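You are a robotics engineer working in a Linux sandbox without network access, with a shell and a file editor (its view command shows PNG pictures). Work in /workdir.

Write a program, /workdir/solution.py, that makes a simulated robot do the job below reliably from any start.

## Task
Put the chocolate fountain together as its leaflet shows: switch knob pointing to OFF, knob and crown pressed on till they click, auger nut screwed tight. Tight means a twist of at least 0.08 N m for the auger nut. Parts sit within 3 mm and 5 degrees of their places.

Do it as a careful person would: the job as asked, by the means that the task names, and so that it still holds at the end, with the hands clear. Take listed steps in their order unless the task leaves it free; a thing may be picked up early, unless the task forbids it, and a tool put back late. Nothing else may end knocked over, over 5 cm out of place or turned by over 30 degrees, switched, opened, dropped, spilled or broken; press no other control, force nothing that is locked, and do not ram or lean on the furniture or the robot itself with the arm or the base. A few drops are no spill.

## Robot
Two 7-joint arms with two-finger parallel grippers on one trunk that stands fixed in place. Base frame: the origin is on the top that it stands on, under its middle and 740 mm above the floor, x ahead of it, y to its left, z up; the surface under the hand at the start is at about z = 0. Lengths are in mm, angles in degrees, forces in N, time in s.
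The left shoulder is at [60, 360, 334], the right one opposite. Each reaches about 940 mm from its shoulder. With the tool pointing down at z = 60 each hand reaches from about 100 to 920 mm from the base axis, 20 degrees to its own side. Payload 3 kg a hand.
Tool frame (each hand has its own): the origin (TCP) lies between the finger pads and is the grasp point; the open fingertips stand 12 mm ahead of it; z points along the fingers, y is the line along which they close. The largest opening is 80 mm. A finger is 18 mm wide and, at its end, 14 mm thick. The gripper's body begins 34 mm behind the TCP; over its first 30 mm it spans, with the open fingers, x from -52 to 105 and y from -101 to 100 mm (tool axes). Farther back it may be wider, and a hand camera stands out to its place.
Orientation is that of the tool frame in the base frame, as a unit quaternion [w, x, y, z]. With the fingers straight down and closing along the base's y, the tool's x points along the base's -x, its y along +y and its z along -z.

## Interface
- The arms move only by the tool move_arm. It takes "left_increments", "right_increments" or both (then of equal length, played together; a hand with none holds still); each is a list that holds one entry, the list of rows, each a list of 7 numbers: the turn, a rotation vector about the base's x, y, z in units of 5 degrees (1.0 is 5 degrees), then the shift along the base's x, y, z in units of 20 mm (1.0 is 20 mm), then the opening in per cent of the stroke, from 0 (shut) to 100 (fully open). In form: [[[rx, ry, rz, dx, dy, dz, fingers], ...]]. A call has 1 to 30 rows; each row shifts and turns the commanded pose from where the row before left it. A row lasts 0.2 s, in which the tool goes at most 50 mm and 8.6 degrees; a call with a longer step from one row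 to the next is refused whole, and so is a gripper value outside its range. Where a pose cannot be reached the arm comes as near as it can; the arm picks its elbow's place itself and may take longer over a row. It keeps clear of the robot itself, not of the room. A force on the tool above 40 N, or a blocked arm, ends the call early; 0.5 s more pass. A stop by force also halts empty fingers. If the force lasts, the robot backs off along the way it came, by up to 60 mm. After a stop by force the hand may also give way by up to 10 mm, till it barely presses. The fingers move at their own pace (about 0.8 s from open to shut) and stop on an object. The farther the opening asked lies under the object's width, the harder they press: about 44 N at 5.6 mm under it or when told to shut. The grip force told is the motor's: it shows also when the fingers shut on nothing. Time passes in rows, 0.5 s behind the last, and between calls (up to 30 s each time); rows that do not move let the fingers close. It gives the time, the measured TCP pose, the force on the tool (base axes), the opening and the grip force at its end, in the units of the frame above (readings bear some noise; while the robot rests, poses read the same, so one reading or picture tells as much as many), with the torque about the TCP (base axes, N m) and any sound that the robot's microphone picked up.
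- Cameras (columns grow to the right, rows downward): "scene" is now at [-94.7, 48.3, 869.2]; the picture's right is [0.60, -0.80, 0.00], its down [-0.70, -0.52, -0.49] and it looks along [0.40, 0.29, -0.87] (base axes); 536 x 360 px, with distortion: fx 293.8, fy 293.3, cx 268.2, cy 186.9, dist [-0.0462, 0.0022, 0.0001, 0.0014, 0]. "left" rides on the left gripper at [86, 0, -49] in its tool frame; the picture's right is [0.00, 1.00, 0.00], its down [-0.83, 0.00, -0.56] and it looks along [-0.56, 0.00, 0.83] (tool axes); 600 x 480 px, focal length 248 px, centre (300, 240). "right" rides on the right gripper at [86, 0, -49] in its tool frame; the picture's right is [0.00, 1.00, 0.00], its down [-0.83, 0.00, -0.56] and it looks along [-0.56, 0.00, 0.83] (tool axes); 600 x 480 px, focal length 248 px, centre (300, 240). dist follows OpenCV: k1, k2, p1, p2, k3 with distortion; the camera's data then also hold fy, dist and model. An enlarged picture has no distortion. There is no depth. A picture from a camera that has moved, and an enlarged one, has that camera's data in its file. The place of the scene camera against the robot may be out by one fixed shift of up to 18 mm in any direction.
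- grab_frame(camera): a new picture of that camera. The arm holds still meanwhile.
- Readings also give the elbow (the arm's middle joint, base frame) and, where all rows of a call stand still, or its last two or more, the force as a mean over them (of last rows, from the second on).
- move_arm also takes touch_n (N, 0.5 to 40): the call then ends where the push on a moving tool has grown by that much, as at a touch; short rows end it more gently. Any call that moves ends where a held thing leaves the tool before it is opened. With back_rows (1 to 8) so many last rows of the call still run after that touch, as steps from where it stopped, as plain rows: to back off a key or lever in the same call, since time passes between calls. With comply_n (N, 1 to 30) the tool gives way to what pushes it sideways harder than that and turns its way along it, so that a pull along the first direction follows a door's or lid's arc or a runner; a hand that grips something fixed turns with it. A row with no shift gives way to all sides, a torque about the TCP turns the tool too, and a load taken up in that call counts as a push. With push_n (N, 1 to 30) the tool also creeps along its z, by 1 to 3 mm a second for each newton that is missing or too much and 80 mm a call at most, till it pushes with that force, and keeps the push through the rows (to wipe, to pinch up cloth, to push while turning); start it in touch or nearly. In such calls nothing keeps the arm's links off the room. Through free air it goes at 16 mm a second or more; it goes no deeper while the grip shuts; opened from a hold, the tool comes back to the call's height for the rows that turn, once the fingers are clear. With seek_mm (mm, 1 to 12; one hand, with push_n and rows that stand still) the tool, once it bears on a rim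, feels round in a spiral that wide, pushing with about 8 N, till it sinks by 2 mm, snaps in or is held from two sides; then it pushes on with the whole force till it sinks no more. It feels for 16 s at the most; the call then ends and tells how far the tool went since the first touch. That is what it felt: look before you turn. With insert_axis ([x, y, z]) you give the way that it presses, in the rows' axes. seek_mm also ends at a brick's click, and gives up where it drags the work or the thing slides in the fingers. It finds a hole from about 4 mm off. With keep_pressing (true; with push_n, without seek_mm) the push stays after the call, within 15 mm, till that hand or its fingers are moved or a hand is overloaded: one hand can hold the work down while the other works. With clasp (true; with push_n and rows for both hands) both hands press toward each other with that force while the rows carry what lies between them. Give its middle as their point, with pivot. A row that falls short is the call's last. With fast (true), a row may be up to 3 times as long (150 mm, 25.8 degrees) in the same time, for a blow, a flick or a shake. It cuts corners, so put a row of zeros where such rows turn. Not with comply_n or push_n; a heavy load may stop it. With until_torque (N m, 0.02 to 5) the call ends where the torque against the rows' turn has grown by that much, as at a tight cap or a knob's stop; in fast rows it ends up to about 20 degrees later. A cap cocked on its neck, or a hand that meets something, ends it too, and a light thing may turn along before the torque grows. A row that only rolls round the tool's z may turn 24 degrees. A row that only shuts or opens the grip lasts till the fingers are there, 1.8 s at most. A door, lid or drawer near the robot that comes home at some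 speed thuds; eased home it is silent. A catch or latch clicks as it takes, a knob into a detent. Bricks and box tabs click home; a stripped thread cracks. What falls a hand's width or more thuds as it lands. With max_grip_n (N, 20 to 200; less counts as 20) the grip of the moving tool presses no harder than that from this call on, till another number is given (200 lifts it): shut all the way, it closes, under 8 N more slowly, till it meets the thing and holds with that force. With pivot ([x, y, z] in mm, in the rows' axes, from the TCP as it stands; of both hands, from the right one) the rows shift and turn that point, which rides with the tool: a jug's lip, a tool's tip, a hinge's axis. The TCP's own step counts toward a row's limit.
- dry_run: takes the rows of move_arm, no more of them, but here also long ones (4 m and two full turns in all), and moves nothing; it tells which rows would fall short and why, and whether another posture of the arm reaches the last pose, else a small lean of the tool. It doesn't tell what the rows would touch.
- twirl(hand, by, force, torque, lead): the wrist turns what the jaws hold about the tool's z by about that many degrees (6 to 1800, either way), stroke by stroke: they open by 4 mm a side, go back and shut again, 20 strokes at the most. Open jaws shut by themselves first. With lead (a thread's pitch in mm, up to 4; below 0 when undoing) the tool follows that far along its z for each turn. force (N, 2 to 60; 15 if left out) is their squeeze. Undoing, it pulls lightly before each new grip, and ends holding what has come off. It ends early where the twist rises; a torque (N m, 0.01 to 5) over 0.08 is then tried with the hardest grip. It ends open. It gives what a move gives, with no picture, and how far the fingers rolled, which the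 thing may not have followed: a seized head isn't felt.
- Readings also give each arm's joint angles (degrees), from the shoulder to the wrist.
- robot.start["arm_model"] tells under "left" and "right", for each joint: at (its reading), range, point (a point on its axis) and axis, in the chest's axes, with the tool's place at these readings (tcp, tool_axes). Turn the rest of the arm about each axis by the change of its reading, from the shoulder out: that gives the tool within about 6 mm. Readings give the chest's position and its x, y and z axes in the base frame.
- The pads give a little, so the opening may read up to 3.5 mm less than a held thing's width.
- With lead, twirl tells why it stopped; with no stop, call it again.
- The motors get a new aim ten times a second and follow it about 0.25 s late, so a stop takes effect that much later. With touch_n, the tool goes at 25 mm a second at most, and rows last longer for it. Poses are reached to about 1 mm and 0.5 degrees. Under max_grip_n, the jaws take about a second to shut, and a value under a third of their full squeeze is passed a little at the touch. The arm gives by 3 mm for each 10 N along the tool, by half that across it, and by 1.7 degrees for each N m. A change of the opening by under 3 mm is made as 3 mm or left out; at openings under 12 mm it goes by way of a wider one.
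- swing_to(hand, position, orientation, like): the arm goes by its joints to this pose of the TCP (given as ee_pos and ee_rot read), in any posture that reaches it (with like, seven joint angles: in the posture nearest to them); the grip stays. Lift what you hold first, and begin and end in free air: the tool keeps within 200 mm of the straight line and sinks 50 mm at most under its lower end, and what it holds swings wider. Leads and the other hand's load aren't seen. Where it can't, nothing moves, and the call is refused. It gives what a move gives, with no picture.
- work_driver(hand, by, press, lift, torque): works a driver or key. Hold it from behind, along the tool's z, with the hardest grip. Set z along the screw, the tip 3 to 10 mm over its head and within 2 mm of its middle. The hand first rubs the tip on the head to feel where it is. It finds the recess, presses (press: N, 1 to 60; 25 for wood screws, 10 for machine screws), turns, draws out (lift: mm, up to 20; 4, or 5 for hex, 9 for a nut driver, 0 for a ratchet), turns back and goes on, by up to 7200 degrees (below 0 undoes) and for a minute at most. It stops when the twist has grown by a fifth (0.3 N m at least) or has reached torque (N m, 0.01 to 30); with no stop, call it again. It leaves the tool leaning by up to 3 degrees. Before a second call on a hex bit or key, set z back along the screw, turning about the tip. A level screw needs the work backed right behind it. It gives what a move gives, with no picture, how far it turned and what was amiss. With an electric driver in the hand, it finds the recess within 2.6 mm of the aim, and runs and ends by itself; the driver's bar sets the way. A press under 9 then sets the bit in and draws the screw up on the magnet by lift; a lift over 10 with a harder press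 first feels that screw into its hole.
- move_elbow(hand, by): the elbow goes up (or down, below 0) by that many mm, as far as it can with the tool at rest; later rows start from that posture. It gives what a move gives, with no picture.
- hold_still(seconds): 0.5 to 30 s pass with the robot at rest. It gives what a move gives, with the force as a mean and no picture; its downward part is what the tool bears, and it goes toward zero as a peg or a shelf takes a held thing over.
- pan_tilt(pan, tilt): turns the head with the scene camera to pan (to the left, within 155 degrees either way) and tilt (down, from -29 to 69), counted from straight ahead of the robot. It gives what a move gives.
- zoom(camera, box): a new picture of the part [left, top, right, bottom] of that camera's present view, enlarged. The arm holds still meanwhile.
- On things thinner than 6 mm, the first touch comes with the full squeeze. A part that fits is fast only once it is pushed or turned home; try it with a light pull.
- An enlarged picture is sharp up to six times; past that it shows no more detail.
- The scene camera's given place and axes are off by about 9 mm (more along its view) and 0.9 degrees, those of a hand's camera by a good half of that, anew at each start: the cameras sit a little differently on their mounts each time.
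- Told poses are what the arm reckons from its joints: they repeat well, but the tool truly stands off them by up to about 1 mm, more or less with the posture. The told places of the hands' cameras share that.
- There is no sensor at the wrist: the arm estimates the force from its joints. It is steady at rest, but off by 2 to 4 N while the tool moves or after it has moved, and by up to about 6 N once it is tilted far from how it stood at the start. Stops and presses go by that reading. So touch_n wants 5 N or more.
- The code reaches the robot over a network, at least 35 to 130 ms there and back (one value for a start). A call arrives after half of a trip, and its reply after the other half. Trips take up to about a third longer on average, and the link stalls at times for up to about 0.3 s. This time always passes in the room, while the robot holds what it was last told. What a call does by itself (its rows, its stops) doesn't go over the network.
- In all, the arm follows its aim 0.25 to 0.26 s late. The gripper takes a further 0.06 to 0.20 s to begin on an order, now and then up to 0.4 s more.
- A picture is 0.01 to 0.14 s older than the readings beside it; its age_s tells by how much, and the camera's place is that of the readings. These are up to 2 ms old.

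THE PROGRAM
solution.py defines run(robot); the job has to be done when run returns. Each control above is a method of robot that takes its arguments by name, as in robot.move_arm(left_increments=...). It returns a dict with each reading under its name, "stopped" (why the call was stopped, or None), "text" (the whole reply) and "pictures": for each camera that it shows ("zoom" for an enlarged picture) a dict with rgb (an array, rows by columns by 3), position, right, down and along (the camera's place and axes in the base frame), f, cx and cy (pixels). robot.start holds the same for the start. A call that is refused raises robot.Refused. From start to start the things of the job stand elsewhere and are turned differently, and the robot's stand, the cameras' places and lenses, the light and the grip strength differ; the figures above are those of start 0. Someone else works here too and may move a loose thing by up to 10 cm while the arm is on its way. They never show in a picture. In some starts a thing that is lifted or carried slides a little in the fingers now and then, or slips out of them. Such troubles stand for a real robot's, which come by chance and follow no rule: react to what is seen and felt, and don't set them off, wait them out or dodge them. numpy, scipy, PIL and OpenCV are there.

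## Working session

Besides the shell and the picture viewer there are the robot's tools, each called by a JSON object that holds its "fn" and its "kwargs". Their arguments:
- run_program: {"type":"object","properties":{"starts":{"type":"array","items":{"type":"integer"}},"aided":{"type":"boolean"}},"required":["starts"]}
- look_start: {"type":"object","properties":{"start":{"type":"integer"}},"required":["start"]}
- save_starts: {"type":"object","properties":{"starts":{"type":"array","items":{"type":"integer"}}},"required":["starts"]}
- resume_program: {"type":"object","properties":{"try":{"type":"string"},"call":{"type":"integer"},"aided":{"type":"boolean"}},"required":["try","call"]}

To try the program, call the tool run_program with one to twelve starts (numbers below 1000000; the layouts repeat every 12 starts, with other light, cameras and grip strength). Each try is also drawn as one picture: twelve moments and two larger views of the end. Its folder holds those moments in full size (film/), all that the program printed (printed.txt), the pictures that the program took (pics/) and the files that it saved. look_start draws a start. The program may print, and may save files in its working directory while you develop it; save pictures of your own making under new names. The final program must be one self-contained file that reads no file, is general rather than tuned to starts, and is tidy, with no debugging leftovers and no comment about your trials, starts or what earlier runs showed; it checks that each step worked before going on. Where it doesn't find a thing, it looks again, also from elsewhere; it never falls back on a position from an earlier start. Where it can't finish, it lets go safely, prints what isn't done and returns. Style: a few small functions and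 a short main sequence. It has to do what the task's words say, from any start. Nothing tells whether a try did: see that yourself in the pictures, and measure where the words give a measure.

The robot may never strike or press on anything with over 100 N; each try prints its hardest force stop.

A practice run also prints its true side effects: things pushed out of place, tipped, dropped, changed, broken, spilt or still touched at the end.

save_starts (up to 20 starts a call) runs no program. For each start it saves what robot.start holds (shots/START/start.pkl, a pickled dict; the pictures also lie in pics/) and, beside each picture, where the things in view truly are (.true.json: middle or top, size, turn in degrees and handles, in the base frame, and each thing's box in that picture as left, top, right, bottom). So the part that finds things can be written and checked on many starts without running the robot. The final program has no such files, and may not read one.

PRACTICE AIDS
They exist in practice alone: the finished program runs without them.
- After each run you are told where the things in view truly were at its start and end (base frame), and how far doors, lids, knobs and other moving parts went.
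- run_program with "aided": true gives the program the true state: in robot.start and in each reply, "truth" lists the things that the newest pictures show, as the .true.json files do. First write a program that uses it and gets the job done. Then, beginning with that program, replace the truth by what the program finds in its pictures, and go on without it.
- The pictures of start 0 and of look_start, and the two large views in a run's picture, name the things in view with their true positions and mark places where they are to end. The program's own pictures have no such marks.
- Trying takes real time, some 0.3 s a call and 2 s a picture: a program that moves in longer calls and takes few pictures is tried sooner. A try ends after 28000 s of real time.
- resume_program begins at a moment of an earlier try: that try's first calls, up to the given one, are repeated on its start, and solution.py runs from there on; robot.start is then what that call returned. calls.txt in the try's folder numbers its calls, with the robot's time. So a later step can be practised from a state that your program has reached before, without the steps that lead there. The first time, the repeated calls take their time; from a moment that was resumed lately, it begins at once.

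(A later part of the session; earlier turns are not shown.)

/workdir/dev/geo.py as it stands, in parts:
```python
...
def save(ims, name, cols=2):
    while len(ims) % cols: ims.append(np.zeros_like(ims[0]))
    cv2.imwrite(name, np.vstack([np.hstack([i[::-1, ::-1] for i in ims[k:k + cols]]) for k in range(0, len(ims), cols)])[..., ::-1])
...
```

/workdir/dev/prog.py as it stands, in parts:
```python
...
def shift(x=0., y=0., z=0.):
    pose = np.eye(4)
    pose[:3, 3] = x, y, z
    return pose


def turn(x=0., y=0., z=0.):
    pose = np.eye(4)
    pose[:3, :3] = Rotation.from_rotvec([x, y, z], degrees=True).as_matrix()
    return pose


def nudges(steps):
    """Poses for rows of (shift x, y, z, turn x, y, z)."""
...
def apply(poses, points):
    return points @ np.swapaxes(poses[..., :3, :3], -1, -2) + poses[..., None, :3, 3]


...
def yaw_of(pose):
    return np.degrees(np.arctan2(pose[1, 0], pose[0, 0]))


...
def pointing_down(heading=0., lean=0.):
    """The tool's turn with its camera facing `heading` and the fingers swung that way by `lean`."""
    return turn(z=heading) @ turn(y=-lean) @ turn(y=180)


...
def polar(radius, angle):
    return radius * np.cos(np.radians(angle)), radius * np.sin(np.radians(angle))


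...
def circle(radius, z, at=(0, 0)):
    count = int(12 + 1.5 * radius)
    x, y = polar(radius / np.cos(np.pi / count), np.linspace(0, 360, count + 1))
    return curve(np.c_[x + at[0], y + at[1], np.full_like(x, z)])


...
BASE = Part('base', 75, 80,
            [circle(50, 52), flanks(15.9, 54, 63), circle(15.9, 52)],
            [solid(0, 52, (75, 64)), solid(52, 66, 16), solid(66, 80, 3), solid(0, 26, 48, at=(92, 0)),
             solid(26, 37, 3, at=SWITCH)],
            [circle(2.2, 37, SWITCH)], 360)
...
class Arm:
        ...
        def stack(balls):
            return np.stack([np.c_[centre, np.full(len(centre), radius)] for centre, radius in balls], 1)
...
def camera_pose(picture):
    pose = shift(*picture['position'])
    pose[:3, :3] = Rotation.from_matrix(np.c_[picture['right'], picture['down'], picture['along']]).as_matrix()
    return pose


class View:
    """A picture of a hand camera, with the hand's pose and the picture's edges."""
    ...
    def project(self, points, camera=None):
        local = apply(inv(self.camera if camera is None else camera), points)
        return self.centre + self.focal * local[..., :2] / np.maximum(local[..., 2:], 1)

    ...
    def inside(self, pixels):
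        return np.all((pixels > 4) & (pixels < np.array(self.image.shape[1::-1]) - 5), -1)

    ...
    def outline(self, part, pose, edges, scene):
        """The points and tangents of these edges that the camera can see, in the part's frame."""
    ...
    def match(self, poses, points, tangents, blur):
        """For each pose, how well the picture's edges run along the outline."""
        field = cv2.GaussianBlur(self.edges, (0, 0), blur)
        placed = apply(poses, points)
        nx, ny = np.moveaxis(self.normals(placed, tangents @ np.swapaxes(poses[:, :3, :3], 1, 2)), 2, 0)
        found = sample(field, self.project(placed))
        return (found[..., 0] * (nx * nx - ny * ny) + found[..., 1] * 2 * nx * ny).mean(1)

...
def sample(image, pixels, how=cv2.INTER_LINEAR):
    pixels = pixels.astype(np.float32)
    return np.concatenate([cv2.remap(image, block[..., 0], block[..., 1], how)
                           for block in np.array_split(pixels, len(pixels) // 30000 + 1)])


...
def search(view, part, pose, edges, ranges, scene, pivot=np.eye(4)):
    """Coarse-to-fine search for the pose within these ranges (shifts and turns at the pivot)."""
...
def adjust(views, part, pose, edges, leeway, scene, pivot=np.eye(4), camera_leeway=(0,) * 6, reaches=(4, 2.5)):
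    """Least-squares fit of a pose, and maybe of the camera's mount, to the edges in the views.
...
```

View /workdir/v/m.png

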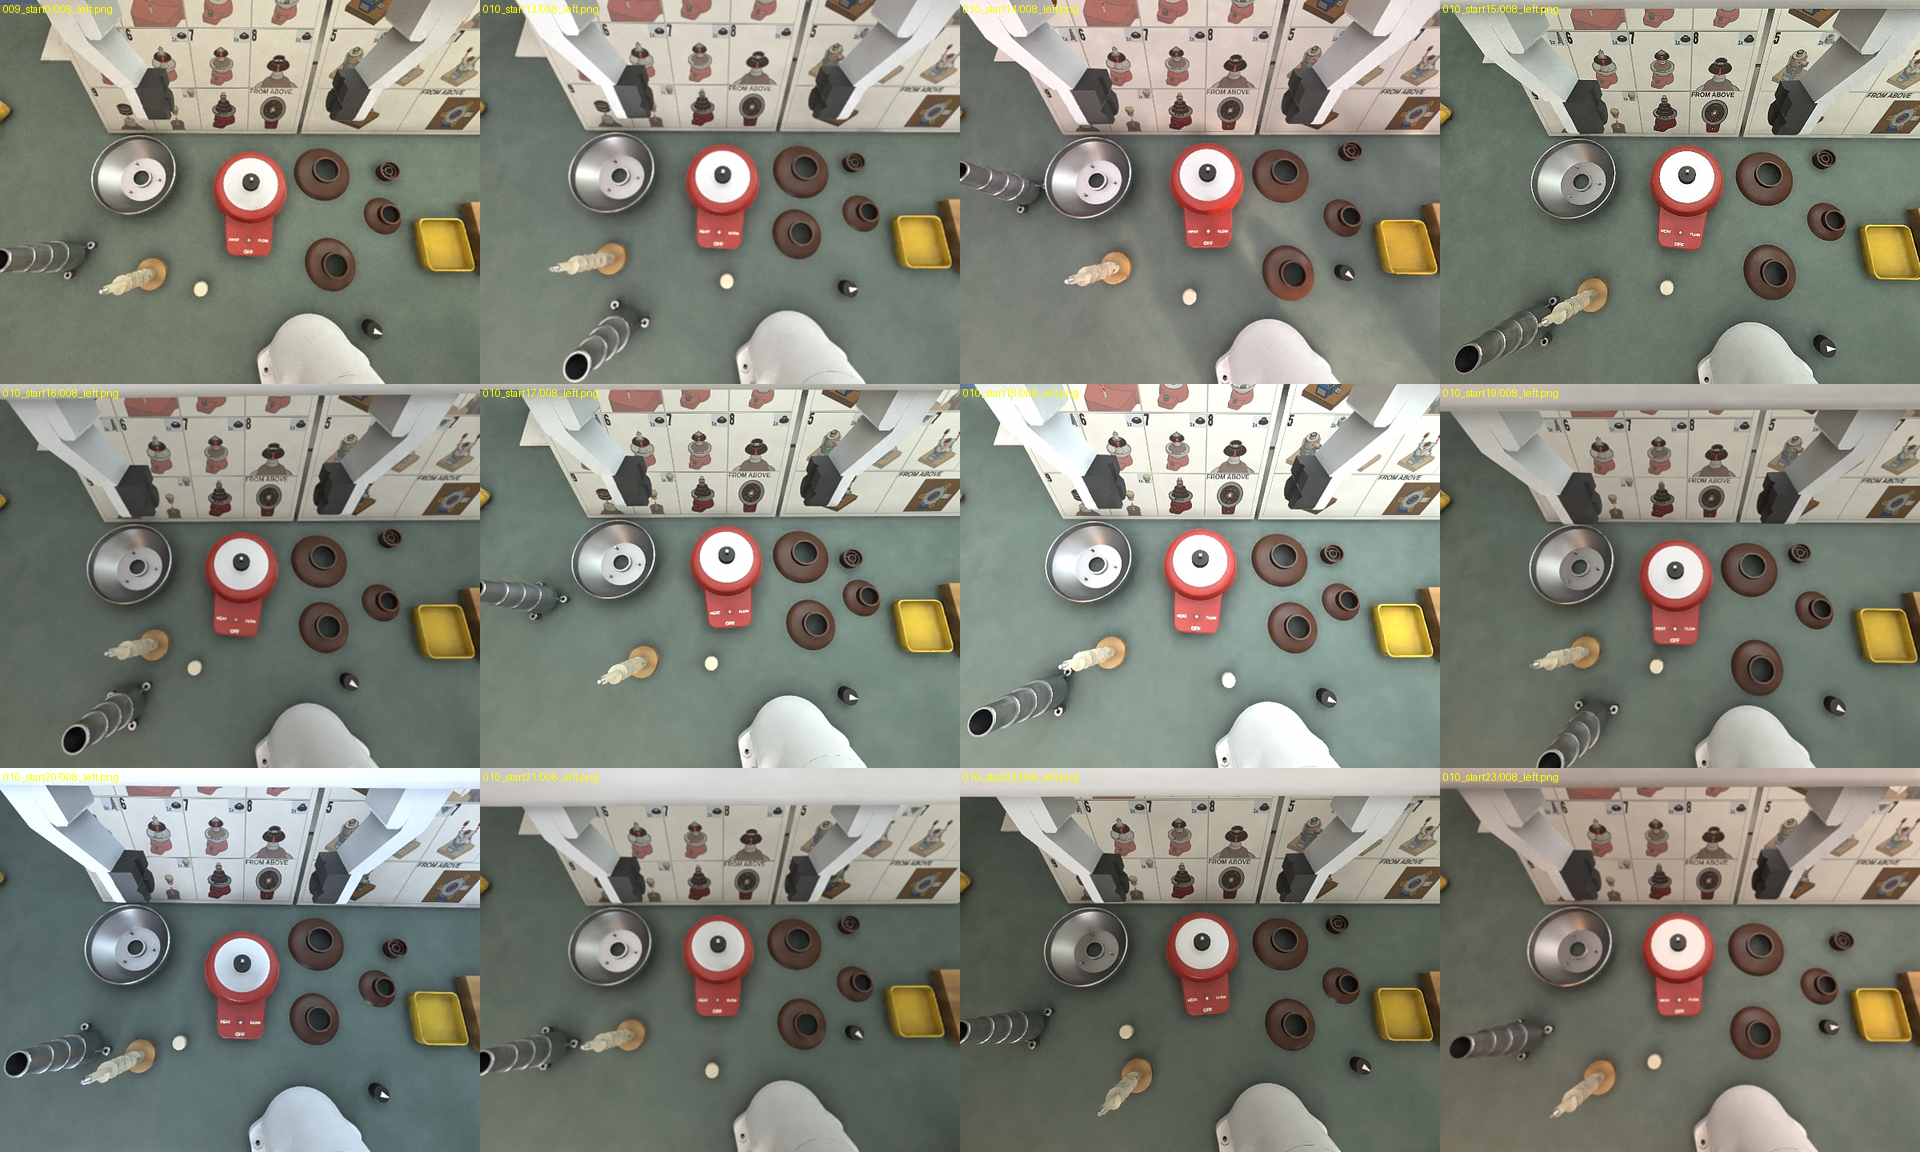

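```bash
cd /workdir && cat > dev/off.py <<'E'
import pickle, json, glob, sys, time, types, os, numpy as np, cv2
sys.path.insert(0, '/workdir/dev')
import prog as P
from prog import shift, turn, apply, inv, norm
from PIL import Image
from scipy.spatial.transform import Rotation
np.set_printoptions(precision=2, suppress=True, linewidth=190)
def pic(png):
    d = json.load(open(png[:-4] + '.json')); d['rgb'] = np.array(Image.open(png).convert('RGB')); return d
def load(run, cal=None):
    """views of a run"""
    meta = pickle.load(open(run + '/meta.pkl', 'rb'))
    files = [f for f in sorted(glob.glob(run + '/pics/*.png')) if '/000_' not in f]
    extra = {}
    if isinstance(meta, dict): extra, meta = meta, meta['meta']
    files = files[len(files) - len(meta):]
    out = []
    for f, m in zip(files, meta):
        side = m['side']
        if 'mount' in extra: mount = extra['mount'][side]
        else:
            c = P.camera_pose(pic(run + f'/pics/000_{side}.png'))
            k = int(run.split('start')[-1])
            mount = None
        out.append(dict(m, file=f, mount=mount))
    return out
def view(m, cal=np.eye(4), mount=None):
    arm = types.SimpleNamespace(correction=cal, mount=m['mount'] if mount is None else mount, gap=m['gap'][m['side']])
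    v = P.View(arm, pic(m['file'])); v.file = m['file']; return v
NAMES = {'base': 'fountain base', 'basin': 'steel basin'}
def true_pose(T, part):
    t = T[NAMES.get(part.name, part.name)]; x, y, z = t['centre']
    if part is P.BASE: return shift(x, y) @ turn(z=t['yaw'] - 90) @ shift(-27.5)
    return shift(x, y, t['foot_top_z'][0]) @ turn(z=t['yaw'])
def truths(ms):
    T = {}
    for m in ms:
        for t in m['truth'] or []: T[t['name']] = t
    return T
def draw(v, items, scene={}, scale=1):
    im = pic(v.file)['rgb'].copy(); im = cv2.resize(im, None, fx=scale, fy=scale, interpolation=cv2.INTER_CUBIC)
    for part, pose, edges in items:
        pts, _ = v.outline(part, pose, edges, scene)
        for u in (v.project(apply(pose, pts)) + 0.5) * scale - 0.5:
            cv2.circle(im, tuple((u * 16).round().astype(int).tolist()), 16, (0, 255, 0), -1, cv2.LINE_AA, 4)
    return im[::-1, ::-1]
def sheet(ims, path, cols):
    ims = list(ims) + [np.zeros_like(ims[0])] * (-len(ims) % cols)
    Image.fromarray(np.vstack([np.hstack(ims[i:i + cols]) for i in range(0, len(ims), cols)])).save(path)
RUNS = ['/workdir/runs/009_start0'] + sorted(glob.glob('/workdir/runs/010_*'))
def survey_run(run):
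    ms = load(run)
    mount = inv(shift(325, 480, 325) @ P.pointing_down(0, -20)) @ P.camera_pose(pic(ms[1]['file']))
    for m in ms: m['mount'] = mount
    return ms
E
cat > dev/t2.py <<'E'
from off import *
for run in RUNS:
    ms = survey_run(run); t=time.time()
    T = truths(ms[3:]); base = true_pose(T, P.BASE)
    res=[]
    for sub in ([0,1,2,3,4,5],[0,2,3,5]):
        vs = [view(ms[3+i]) for i in sub]
        # bootstrap: per-view free position, then joint
        def solve(vs):
            found=[]
            for v in vs:
                p = P.search(v, P.BASE, base, P.BASE.edges, [16,16,12,0,0,0], {})
                p,_,sh = P.adjust([v], P.BASE, p, P.BASE.edges, [5,5,5,0,0,0], {})
                found.append(p[:3,3]+[0,0,52])
            def res(x):
                c = P.nudges(x[:6])
                return np.concatenate([apply(v.told@c@inv(v.camera), f[None])[0]-[*x[6:],52] for v,f in zip(vs,found)]+[x[:3]/60,x[3:6]/6])
            from scipy.optimize import least_squares
            r = least_squares(res, np.r_[np.zeros(6), base[:2,3]])
            return r.x, np.abs(r.fun[:-6]).max()
        x,e = solve(vs)
        for v in vs: v.camera = v.told@P.nudges(x[:6])
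        p,c,sh = P.adjust(vs,P.BASE,shift(*x[6:])@turn(z=P.yaw_of(base)),P.BASE.edges,[2,2,0,0,0,0],{},camera_leeway=[2,2,2,.5,.5,.5],reaches=(6,3,2))
        c=P.nudges(x[:6])@c
        print(run[-7:],len(sub), x[:6], round(e,2), '|', np.r_[c[:3,3], Rotation.from_matrix(c[:3,:3]).as_rotvec(degrees=True)], (p-base)[:2,3], round(sh,2), round(time.time()-t,1))
        if len(sub)==6: np.save(run+'/cal.npy',c)
    print('   mount', ms[0]['mount'][:3,3], ms[0]['mount'][:3,2], pic(ms[0]['file'])['f'])
E
cd dev && python3 t2.py
```

```text
_start0 6 [ 5.48 -3.31 -3.13  0.29 -0.1  -0.14] 0.17 | [ 5.66 -3.35 -3.31  0.26 -0.15 -0.07] [ 1.09 -0.83] 0.99 1.5
_start0 4 [ 5.55 -3.39 -3.19  0.26 -0.1  -0.19] 0.06 | [ 5.42 -3.43 -3.35  0.24 -0.04 -0.3 ] [ 1.06 -0.87] 1.0 2.4
   mount [ 85.53  -0.1  -49.32] [-0.56 -0.    0.83] 247.8
start13 6 [-12.28 -10.43  -3.59  -3.4    6.15  -9.15] 14.55 | [-12.28 -10.84  -0.05  -3.42   6.3   -9.04] [-8.24 -8.57] 0.07 1.1
start13 4 [ 0.93 -7.79 -4.55 -3.24  2.42  0.57] 10.14 | [ 0.15 -8.03 -4.04 -3.42  2.53  0.76] [-3.02 -6.74] 0.08 1.8
   mount [ 85.92   0.1  -49.82] [-0.56 -0.    0.83] 247.8
start14 6 [ 0.12  0.4   4.13 -0.18  0.03  0.01] 0.19 | [ 0.04  0.36  4.26 -0.18  0.06 -0.04] [-0.38  0.13] 1.0 1.5
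start14 4 [ 0.23  0.47  4.16 -0.16 -0.   -0.  ] 0.17 | [ 0.24  0.41  4.27 -0.16 -0.    0.  ] [-0.38  0.11] 1.0 2.6
   mount [ 85.64   1.2  -48.75] [-0.56 -0.    0.83] 247.8
start15 6 [ 3.53  4.66  2.24 -0.19  0.1   0.02] 0.38 | [ 4.04  4.35  2.37 -0.25  0.01 -0.03] [0.08 0.77] 0.51 1.6
start15 4 [ 3.18  4.68  2.24 -0.19  0.21  0.08] 0.33 | [ 3.06  3.64  2.09 -0.43  0.22  0.11] [0.07 0.75] 0.5 2.8
   mount [ 86.36   0.9  -48.7 ] [-0.56  0.    0.83] 247.8
start16 6 [11.54 -3.13 -1.57 -1.7  -4.56  5.39] 19.74 | [10.55 -3.46  0.86 -1.77 -4.55  5.51] [ 0.55 10.45] 0.09 1.3
start16 4 [-1.67 -4.47 -3.22 -3.64  0.23  0.34] 5.42 | [-1.63 -6.02 -4.87 -4.07  0.13  0.3 ] [-3.8   3.26] 0.08 2.3
   mount [ 85.81   0.3  -49.22] [-0.56 -0.    0.83] 247.8
start17 6 [ 2.88 -3.03 -5.29  0.39  0.09 -0.06] 0.19 | [ 2.69 -3.15 -5.52  0.34  0.15 -0.14] [-0.7   0.57] 0.99 1.7
start17 4 [ 3.04 -2.93 -5.35  0.42  0.04 -0.02] 0.13 | [ 3.14 -2.96 -5.65  0.39  0.01  0.  ] [-0.68  0.56] 0.99 2.9
   mount [ 86.65   0.6  -48.6 ] [-0.56  0.    0.83] 247.8
start18 6 [ 2.81 -0.1   1.33 -0.   -0.19 -0.38] 0.28 | [-17.36   1.66   2.92   0.04   7.54 -11.72] [-0.06  0.31] 0.58 1.8
start18 4 [ 2.65 -0.24  1.24 -0.05 -0.16 -0.33] 0.32 | [-18.96   1.71   2.91  -0.02   8.1  -12.4 ] [-0.05  0.28] 0.54 3.0
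   mount [ 86.46  -0.2  -48.66] [-0.57 -0.    0.82] 247.8
start19 6 [-1.84  8.37 -0.8  -0.22  0.63 -0.14] 0.52 | [-11.3    9.47  -0.06  -0.07   4.51  -6.11] [ 0.91 -0.57] 0.36 1.8
start19 4 [-0.8   8.34 -0.77 -0.24  0.3  -0.  ] 0.39 | [-1.18  8.79 -0.53 -0.11  0.43 -0.15] [ 0.89 -0.74] 0.74 3.0
   mount [ 87.54  -1.1  -47.84] [-0.56  0.    0.83] 247.8
start20 6 [-1.92  4.25 -1.07  0.16 -1.02  0.3 ] 1.1 | [ 0.96  5.82 -1.76  0.72 -2.18  2.58] [-0.26 -0.63] 0.23 1.8
start20 4 [-2.93  3.81 -1.11 -0.01 -0.69  0.19] 0.84 | [-2.39  1.16 -1.43 -0.59 -0.8   0.16] [0.06 0.81] 0.17 3.0
   mount [ 86.34  -0.3  -48.92] [-0.56  0.    0.83] 247.8
start21 6 [ -2.67  -0.25 -15.11  -0.25   0.02  -0.02] 0.2 | [ -3.12  -0.1  -14.99  -0.2    0.18  -0.26] [-0.28 -0.52] 1.0 1.6
start21 4 [ -2.59  -0.15 -15.06  -0.22  -0.    -0.01] 0.19 | [ -3.06   0.04 -14.98  -0.16   0.16  -0.26] [-0.27 -0.49] 1.0 2.4
   mount [ 84.33  -0.8  -47.2 ] [-0.56  0.    0.83] 247.8
start22 6 [ 1.08  2.1  -5.8   0.14  0.2  -0.05] 0.15 | [-11.55   2.86  -5.24   0.19   4.87  -6.91] [0.12 0.36] 1.0 1.4
start22 4 [ 1.36  2.25 -5.75  0.18  0.11 -0.02] 0.13 | [-3.74  2.35 -5.63  0.19  1.99 -2.74] [0.18 0.31] 1.0 2.3
   mount [ 86.18  -0.4  -48.77] [-0.56 -0.    0.83] 247.8
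start23 6 [-1.87  1.31 -3.94 -0.04  0.12  0.04] 0.19 | [-2.01  1.53 -3.91  0.01  0.21 -0.15] [ 0.67 -0.22] 0.67 1.3
start23 4 [-1.99  1.24 -3.91 -0.05  0.16  0.06] 0.14 | [-2.34  1.34 -3.87 -0.01  0.29 -0.16] [ 0.75 -0.3 ] 0.96 2.3
   mount [ 85.7   -0.6  -48.62] [-0.56 -0.    0.83] 247.8
```

```bash
cd /workdir && cat > dev/t2.py <<'E'
from off import *
from scipy.optimize import least_squares
for run in RUNS:
    ms = survey_run(run); t=time.time()
    T = truths(ms[3:]); base = true_pose(T, P.BASE)
    vs = [view(m) for m in ms[3:]]
    found=[];shs=[]
    for v in vs:
        p = P.search(v, P.BASE, base, P.BASE.edges, [22,22,22,0,0,0], {})
        p,_,sh = P.adjust([v], P.BASE, p, P.BASE.edges, [5,5,5,0,0,0], {})
        found.append(p[:3,3]+[0,0,52]); shs.append(sh)
    good=[i for i in range(6) if shs[i]>0.7]
    def res(x):
        c = P.nudges(x[:6])
        return np.concatenate([apply(vs[i].told@c@inv(vs[i].camera), found[i][None])[0]-[*x[6:],52] for i in good]+[x[:3]/60,x[3:6]/4])
    r = least_squares(res, np.r_[np.zeros(6), base[:2,3]])
    print(run[-7:], r.x[:6], np.array(shs)); print(r.fun[:-6].reshape(-1,3).T)
    np.save(run+'/cal.npy',P.nudges(r.x[:6]))
E
cd dev && python3 t2.py
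```

```text
_start0 [ 5.53 -3.31 -3.13  0.29 -0.12 -0.11] [1. 1. 1. 1. 1. 1.]
[[ 0.06  0.06  0.06  0.03 -0.07 -0.13]
 [-0.01  0.01 -0.06 -0.01  0.15 -0.08]
 [-0.01  0.06 -0.11 -0.11  0.17  0.01]]
start13 [ 5.69 -4.12 -0.97  0.06 -0.02 -0.06] [0.3  0.23 0.16 0.99 0.98 1.  ]
[[ 0.02 -0.02 -0.01]
 [-0.    0.03 -0.02]
 [ 0.    0.   -0.  ]]
start14 [ 0.13  0.4   4.13 -0.18  0.03  0.01] [1. 1. 1. 1. 1. 1.]
[[ 0.02 -0.03 -0.03  0.02  0.07 -0.05]
 [-0.06 -0.05 -0.04  0.    0.08  0.06]
 [-0.11 -0.08  0.05 -0.04 -0.01  0.19]]
start15 [ 3.56  4.66  2.25 -0.19  0.08  0.04] [1. 1. 1. 1. 1. 1.]
[[-0.2   0.02  0.13 -0.09  0.02  0.11]
 [ 0.31  0.33  0.28 -0.37 -0.19 -0.35]
 [-0.18 -0.13 -0.    0.19  0.16 -0.04]]
start16 [-2.    0.28 -1.19 -1.01  0.24  0.24] [0.24 0.1  0.25 1.   1.   0.99]
[[ 0.06 -0.28  0.23]
 [ 0.23 -0.17 -0.06]
 [-0.04  0.07 -0.03]]
start17 [ 2.97 -3.03 -5.29  0.39  0.06 -0.02] [1. 1. 1. 1. 1. 1.]
[[ 0.13 -0.09  0.09 -0.04  0.   -0.09]
 [-0.17 -0.04 -0.07  0.11  0.05  0.12]
 [-0.13  0.14  0.    0.07  0.11 -0.19]]
start18 [ 2.97 -0.1   1.33 -0.01 -0.26 -0.29] [1.   1.   1.   0.99 1.   1.  ]
[[ 0.07  0.    0.11 -0.1  -0.17  0.08]
 [ 0.27  0.05  0.26 -0.11 -0.19 -0.28]
 [-0.2  -0.05 -0.27 -0.02  0.27  0.27]]
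start19 [-1.48  8.36 -0.8  -0.22  0.48  0.07] [1. 1. 1. 1. 1. 1.]
[[ 0.05  0.19 -0.22  0.19  0.1  -0.31]
 [-0.16 -0.29 -0.36  0.1   0.52  0.19]
 [ 0.26  0.07 -0.04 -0.39 -0.09  0.19]]
start20 [-2.59  4.26 -1.06  0.16 -0.76 -0.07] [1. 1. 1. 1. 1. 1.]
[[-0.15  0.56  0.3  -0.48 -0.15 -0.08]
 [ 1.11  0.46  0.56 -0.78 -0.42 -0.92]
 [ 0.19  0.55  0.19 -0.13 -0.43 -0.37]]
start21 [ -2.65  -0.24 -15.12  -0.25   0.02  -0.  ] [1. 1. 1. 1. 1. 1.]
[[-0.   -0.07 -0.07  0.04  0.08  0.02]
 [-0.06 -0.07  0.    0.02  0.02  0.09]
 [ 0.1  -0.05  0.19  0.01 -0.11 -0.14]]
start22 [ 1.21  2.1  -5.79  0.14  0.15  0.02] [1. 1. 1. 1. 1. 1.]
[[-0.03 -0.02 -0.15  0.09  0.14 -0.02]
 [-0.05 -0.12 -0.02 -0.03  0.11  0.11]
 [-0.1   0.01  0.07  0.14 -0.05 -0.07]]
start23 [-1.84  1.31 -3.94 -0.04  0.11  0.06] [1. 1. 1. 1. 1. 1.]
[[-0.14 -0.06 -0.04  0.11 -0.07  0.2 ]
 [ 0.1   0.1   0.16 -0.11 -0.08 -0.18]
 [ 0.11 -0.08  0.1   0.04 -0.18  0.  ]]
```

```bash
cd /workdir && cat > dev/t3.py <<'E'
from off import *
from itertools import product
def scan(views, part, spots, z=0.):
    """score of each spot in each view"""
    out=[]
    for view in views:
        eye = view.camera[:3,3]
        away = eye[:2]-spots
        poses = P.nudges(np.c_[spots, np.full(len(spots), z), np.zeros((len(spots),2)), np.degrees(np.arctan2(away[:,1],away[:,0]))])
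        typical = shift(eye[0]+60, eye[1]+60, z)@turn(z=225)
        pts, tan = view.outline(part, typical, part.edges, {})
        k = np.linspace(0,len(pts)-1,min(len(pts),60)).round().astype(int)
        out.append(view.match(poses, pts[k], tan[k], 1.2))
    return np.array(out)
spots = np.array(list(product(np.arange(-20,490,4.), np.arange(50,1000,4.))))
for run in RUNS[:6]:
    ms = survey_run(run); T = truths(ms[:3]); cal=np.load(run+'/cal.npy')
    vs=[view(m,cal) for m in ms[:3]]
    line=run[-7:]+' '
    t=time.time()
    for part in [P.BASE]+P.STEPS+[P.STAND]:
        tp=true_pose(T,part)
        s=scan(vs,part,spots,tp[2,3]); s=np.sort(s,0)[1:].mean(0)
        d=norm(spots-tp[:2,3],axis=1)
        i=np.argmax(np.where(d<12,s,-9)); j=np.argmax(np.where(d>=15,s,-9))
        line+=f'{part.name[:6]} {s[i]:.2f}/{s[j]:.2f} '
    print(line, round(time.time()-t))
E
cd dev && python3 t3.py
```

```text
_start0 base 0.82/0.35 switch 0.50/0.57 basin 0.70/0.34 auger 0.34/0.30 tower 0.48/0.33 large  0.74/0.37 medium 0.74/0.44 small  0.69/0.40 crown 0.57/0.46 auger  0.81/0.45 drying 0.62/0.60  20
start13 base 0.87/0.38 switch 0.58/0.62 basin 0.72/0.36 auger 0.34/0.34 tower 0.58/0.24 large  0.76/0.42 medium 0.74/0.48 small  0.72/0.44 crown 0.61/0.50 auger  0.78/0.47 drying 0.68/0.65  19
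start14 base 0.87/0.34 switch 0.61/0.59 basin 0.76/0.34 auger 0.27/0.29 tower 0.45/0.31 large  0.75/0.38 medium 0.73/0.46 small  0.68/0.43 crown 0.59/0.48 auger  0.81/0.40 drying 0.58/0.61  17
start15 base 0.80/0.34 switch 0.54/0.51 basin 0.66/0.31 auger 0.29/0.28 tower 0.51/0.25 large  0.70/0.36 medium 0.70/0.43 small  0.71/0.39 crown 0.57/0.44 auger  0.74/0.43 drying 0.55/0.58  20
start16 base 0.85/0.36 switch 0.59/0.60 basin 0.76/0.35 auger 0.25/0.33 tower 0.59/0.26 large  0.77/0.40 medium 0.74/0.51 small  0.72/0.43 crown 0.59/0.49 auger  0.79/0.42 drying 0.65/0.61  21
start17 base 0.80/0.41 switch 0.56/0.63 basin 0.78/0.37 auger 0.25/0.36 tower 0.42/0.30 large  0.79/0.43 medium 0.74/0.51 small  0.73/0.51 crown 0.65/0.53 auger  0.72/0.46 drying 0.62/0.68  21
```

```bash
cd /workdir && cat > dev/t4.py <<'E'
from off import *
skins={P.BASE:(58,50),P.KNOB:(11,17),P.LARGE:(45,7),P.MEDIUM:(37,7),P.SMALL:(30,6),P.CROWN:(19,18),P.NUT:(6,24),P.STAND:(22,12),P.BASIN:(30,3),P.TOWER:(10,130)}
res={p:[] for p in skins}; tabs=[]
for run in RUNS:
    ms = survey_run(run); T = truths(ms[:3]); cal=np.load(run+'/cal.npy')
    for m in ms[:3]:
        v=view(m,cal); L=2*np.log(v.image+1)
        tab=np.median(L[:240].reshape(-1,3),0); tabs.append(tab)
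        for p,(r,z) in skins.items():
            tp=true_pose(T,p); x,y=P.polar(r,np.arange(0,360,20.))
            u=v.project(apply(tp,np.c_[x,y,np.full_like(x,z)]))
            if v.inside(u).all(): res[p].append(np.median(P.sample(L,u[None])[0],0)-tab)
M=np.array([[1,1,1],[3,-3,0],[1.5,1.5,-3]])/3
for p,r in res.items():
    r=np.array(r)@M.T; print(p.name, len(r), np.median(r,0), r.min(0), r.max(0))
t=np.array(tabs)@M.T; print(t.mean(0),t.min(0),t.max(0))
E
cd dev && python3 t4.py
```

```text
base 36 [-0.07  0.88  0.42] [-0.24  0.75  0.32] [0.07 1.05 0.53]
switch knob 25 [-0.5   0.08 -0.02] [-0.66  0.03 -0.04] [-0.17  0.12  0.01]
large tier 36 [-0.43  0.39  0.26] [-0.54  0.32  0.18] [-0.26  0.43  0.32]
medium tier 36 [-0.41  0.38  0.25] [-0.57  0.28  0.17] [-0.27  0.44  0.37]
small tier 24 [-0.61  0.41  0.3 ] [-0.69  0.29  0.19] [-0.44  0.45  0.37]
crown 26 [-0.31  0.21  0.1 ] [-0.63  0.16  0.04] [-0.1   0.34  0.2 ]
auger nut 36 [0.69 0.13 0.1 ] [ 0.44  0.03 -0.03] [0.78 0.15 0.14]
drying stand 36 [0.19 0.29 0.42] [0.11 0.26 0.36] [0.25 0.34 0.47]
basin 36 [ 0.52  0.1  -0.04] [-0.12  0.06 -0.08] [ 0.78  0.12 -0.01]
tower 17 [-0.36  0.05 -0.02] [-1.61  0.01 -0.11] [0.02 0.13 0.04]
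[10.26 -0.08  0.06] [ 9.93 -0.17 -0.08] [10.65  0.02  0.15]
```

```bash
cd /workdir && cat > dev/t5.py <<'E'
from off import *
def ortho(v, pose, z, xr, yr, s):
    X,Y=np.meshgrid(np.arange(*xr,1/s),np.arange(*yr,1/s)[::-1])
    u=v.project(apply(pose,np.stack([X,Y,np.full_like(X,z)],-1).reshape(-1,3))).reshape(X.shape+(2,))
    im=cv2.remap(pic(v.file)['rgb'],u[...,0].astype('f4'),u[...,1].astype('f4'),cv2.INTER_CUBIC)
    g=10 if xr[1]-xr[0]>60 else 5
    for x in range(int(np.ceil(xr[0]/g))*g,int(xr[1]),g):
        for y in range(int(np.ceil(yr[0]/g))*g,int(yr[1]),g):
            cv2.circle(im,(int((x-xr[0])*s),int((yr[1]-y)*s)-1),3 if x==0 and y==0 else 1,(0,255,0),-1)
    return im
if __name__=='__main__':
    ims=[]
    for run in RUNS[2:5:2]+RUNS[5:6]:
        ms = survey_run(run); T = truths(ms[:3]); cal=np.load(run+'/cal.npy')
        v=view(ms[1],cal); ims.append(ortho(v,true_pose(T,P.BASE),26,(40,140),(-50,50),5))
    for run in RUNS[2:5:2]+RUNS[5:6]:
        ms = survey_run(run); T = truths(ms[:3]); cal=np.load(run+'/cal.npy')
        i=np.argmax([pic(m['file'])['position'][1] for m in ms[:3]])
        v=view(ms[i],cal); ims.append(ortho(v,true_pose(T,P.BASIN),13,(-50,50),(-50,50),5))
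    for run in RUNS[2:5:2]+RUNS[5:6]:
        ms = survey_run(run); T = truths(ms[:3]); cal=np.load(run+'/cal.npy')
        i=np.argmin([pic(m['file'])['position'][1] for m in ms[:3]])
        v=view(ms[i],cal); ims.append(ortho(v,true_pose(T,P.KNOB),17,(-25,25),(-25,25),10))
    for run in RUNS[2:5:2]+RUNS[5:6]:
        ms = survey_run(run); T = truths(ms[:3]); cal=np.load(run+'/cal.npy')
        i=np.argmax([pic(m['file'])['position'][1] for m in ms[:3]])
        v=view(ms[i],cal); ims.append(ortho(v,true_pose(T,P.TOWER),13,(-50,50),(-50,50),5))
    sheet(ims,'/workdir/v/m.png',3)
E
cd dev && python3 t5.py
```

```text
(no output)
```

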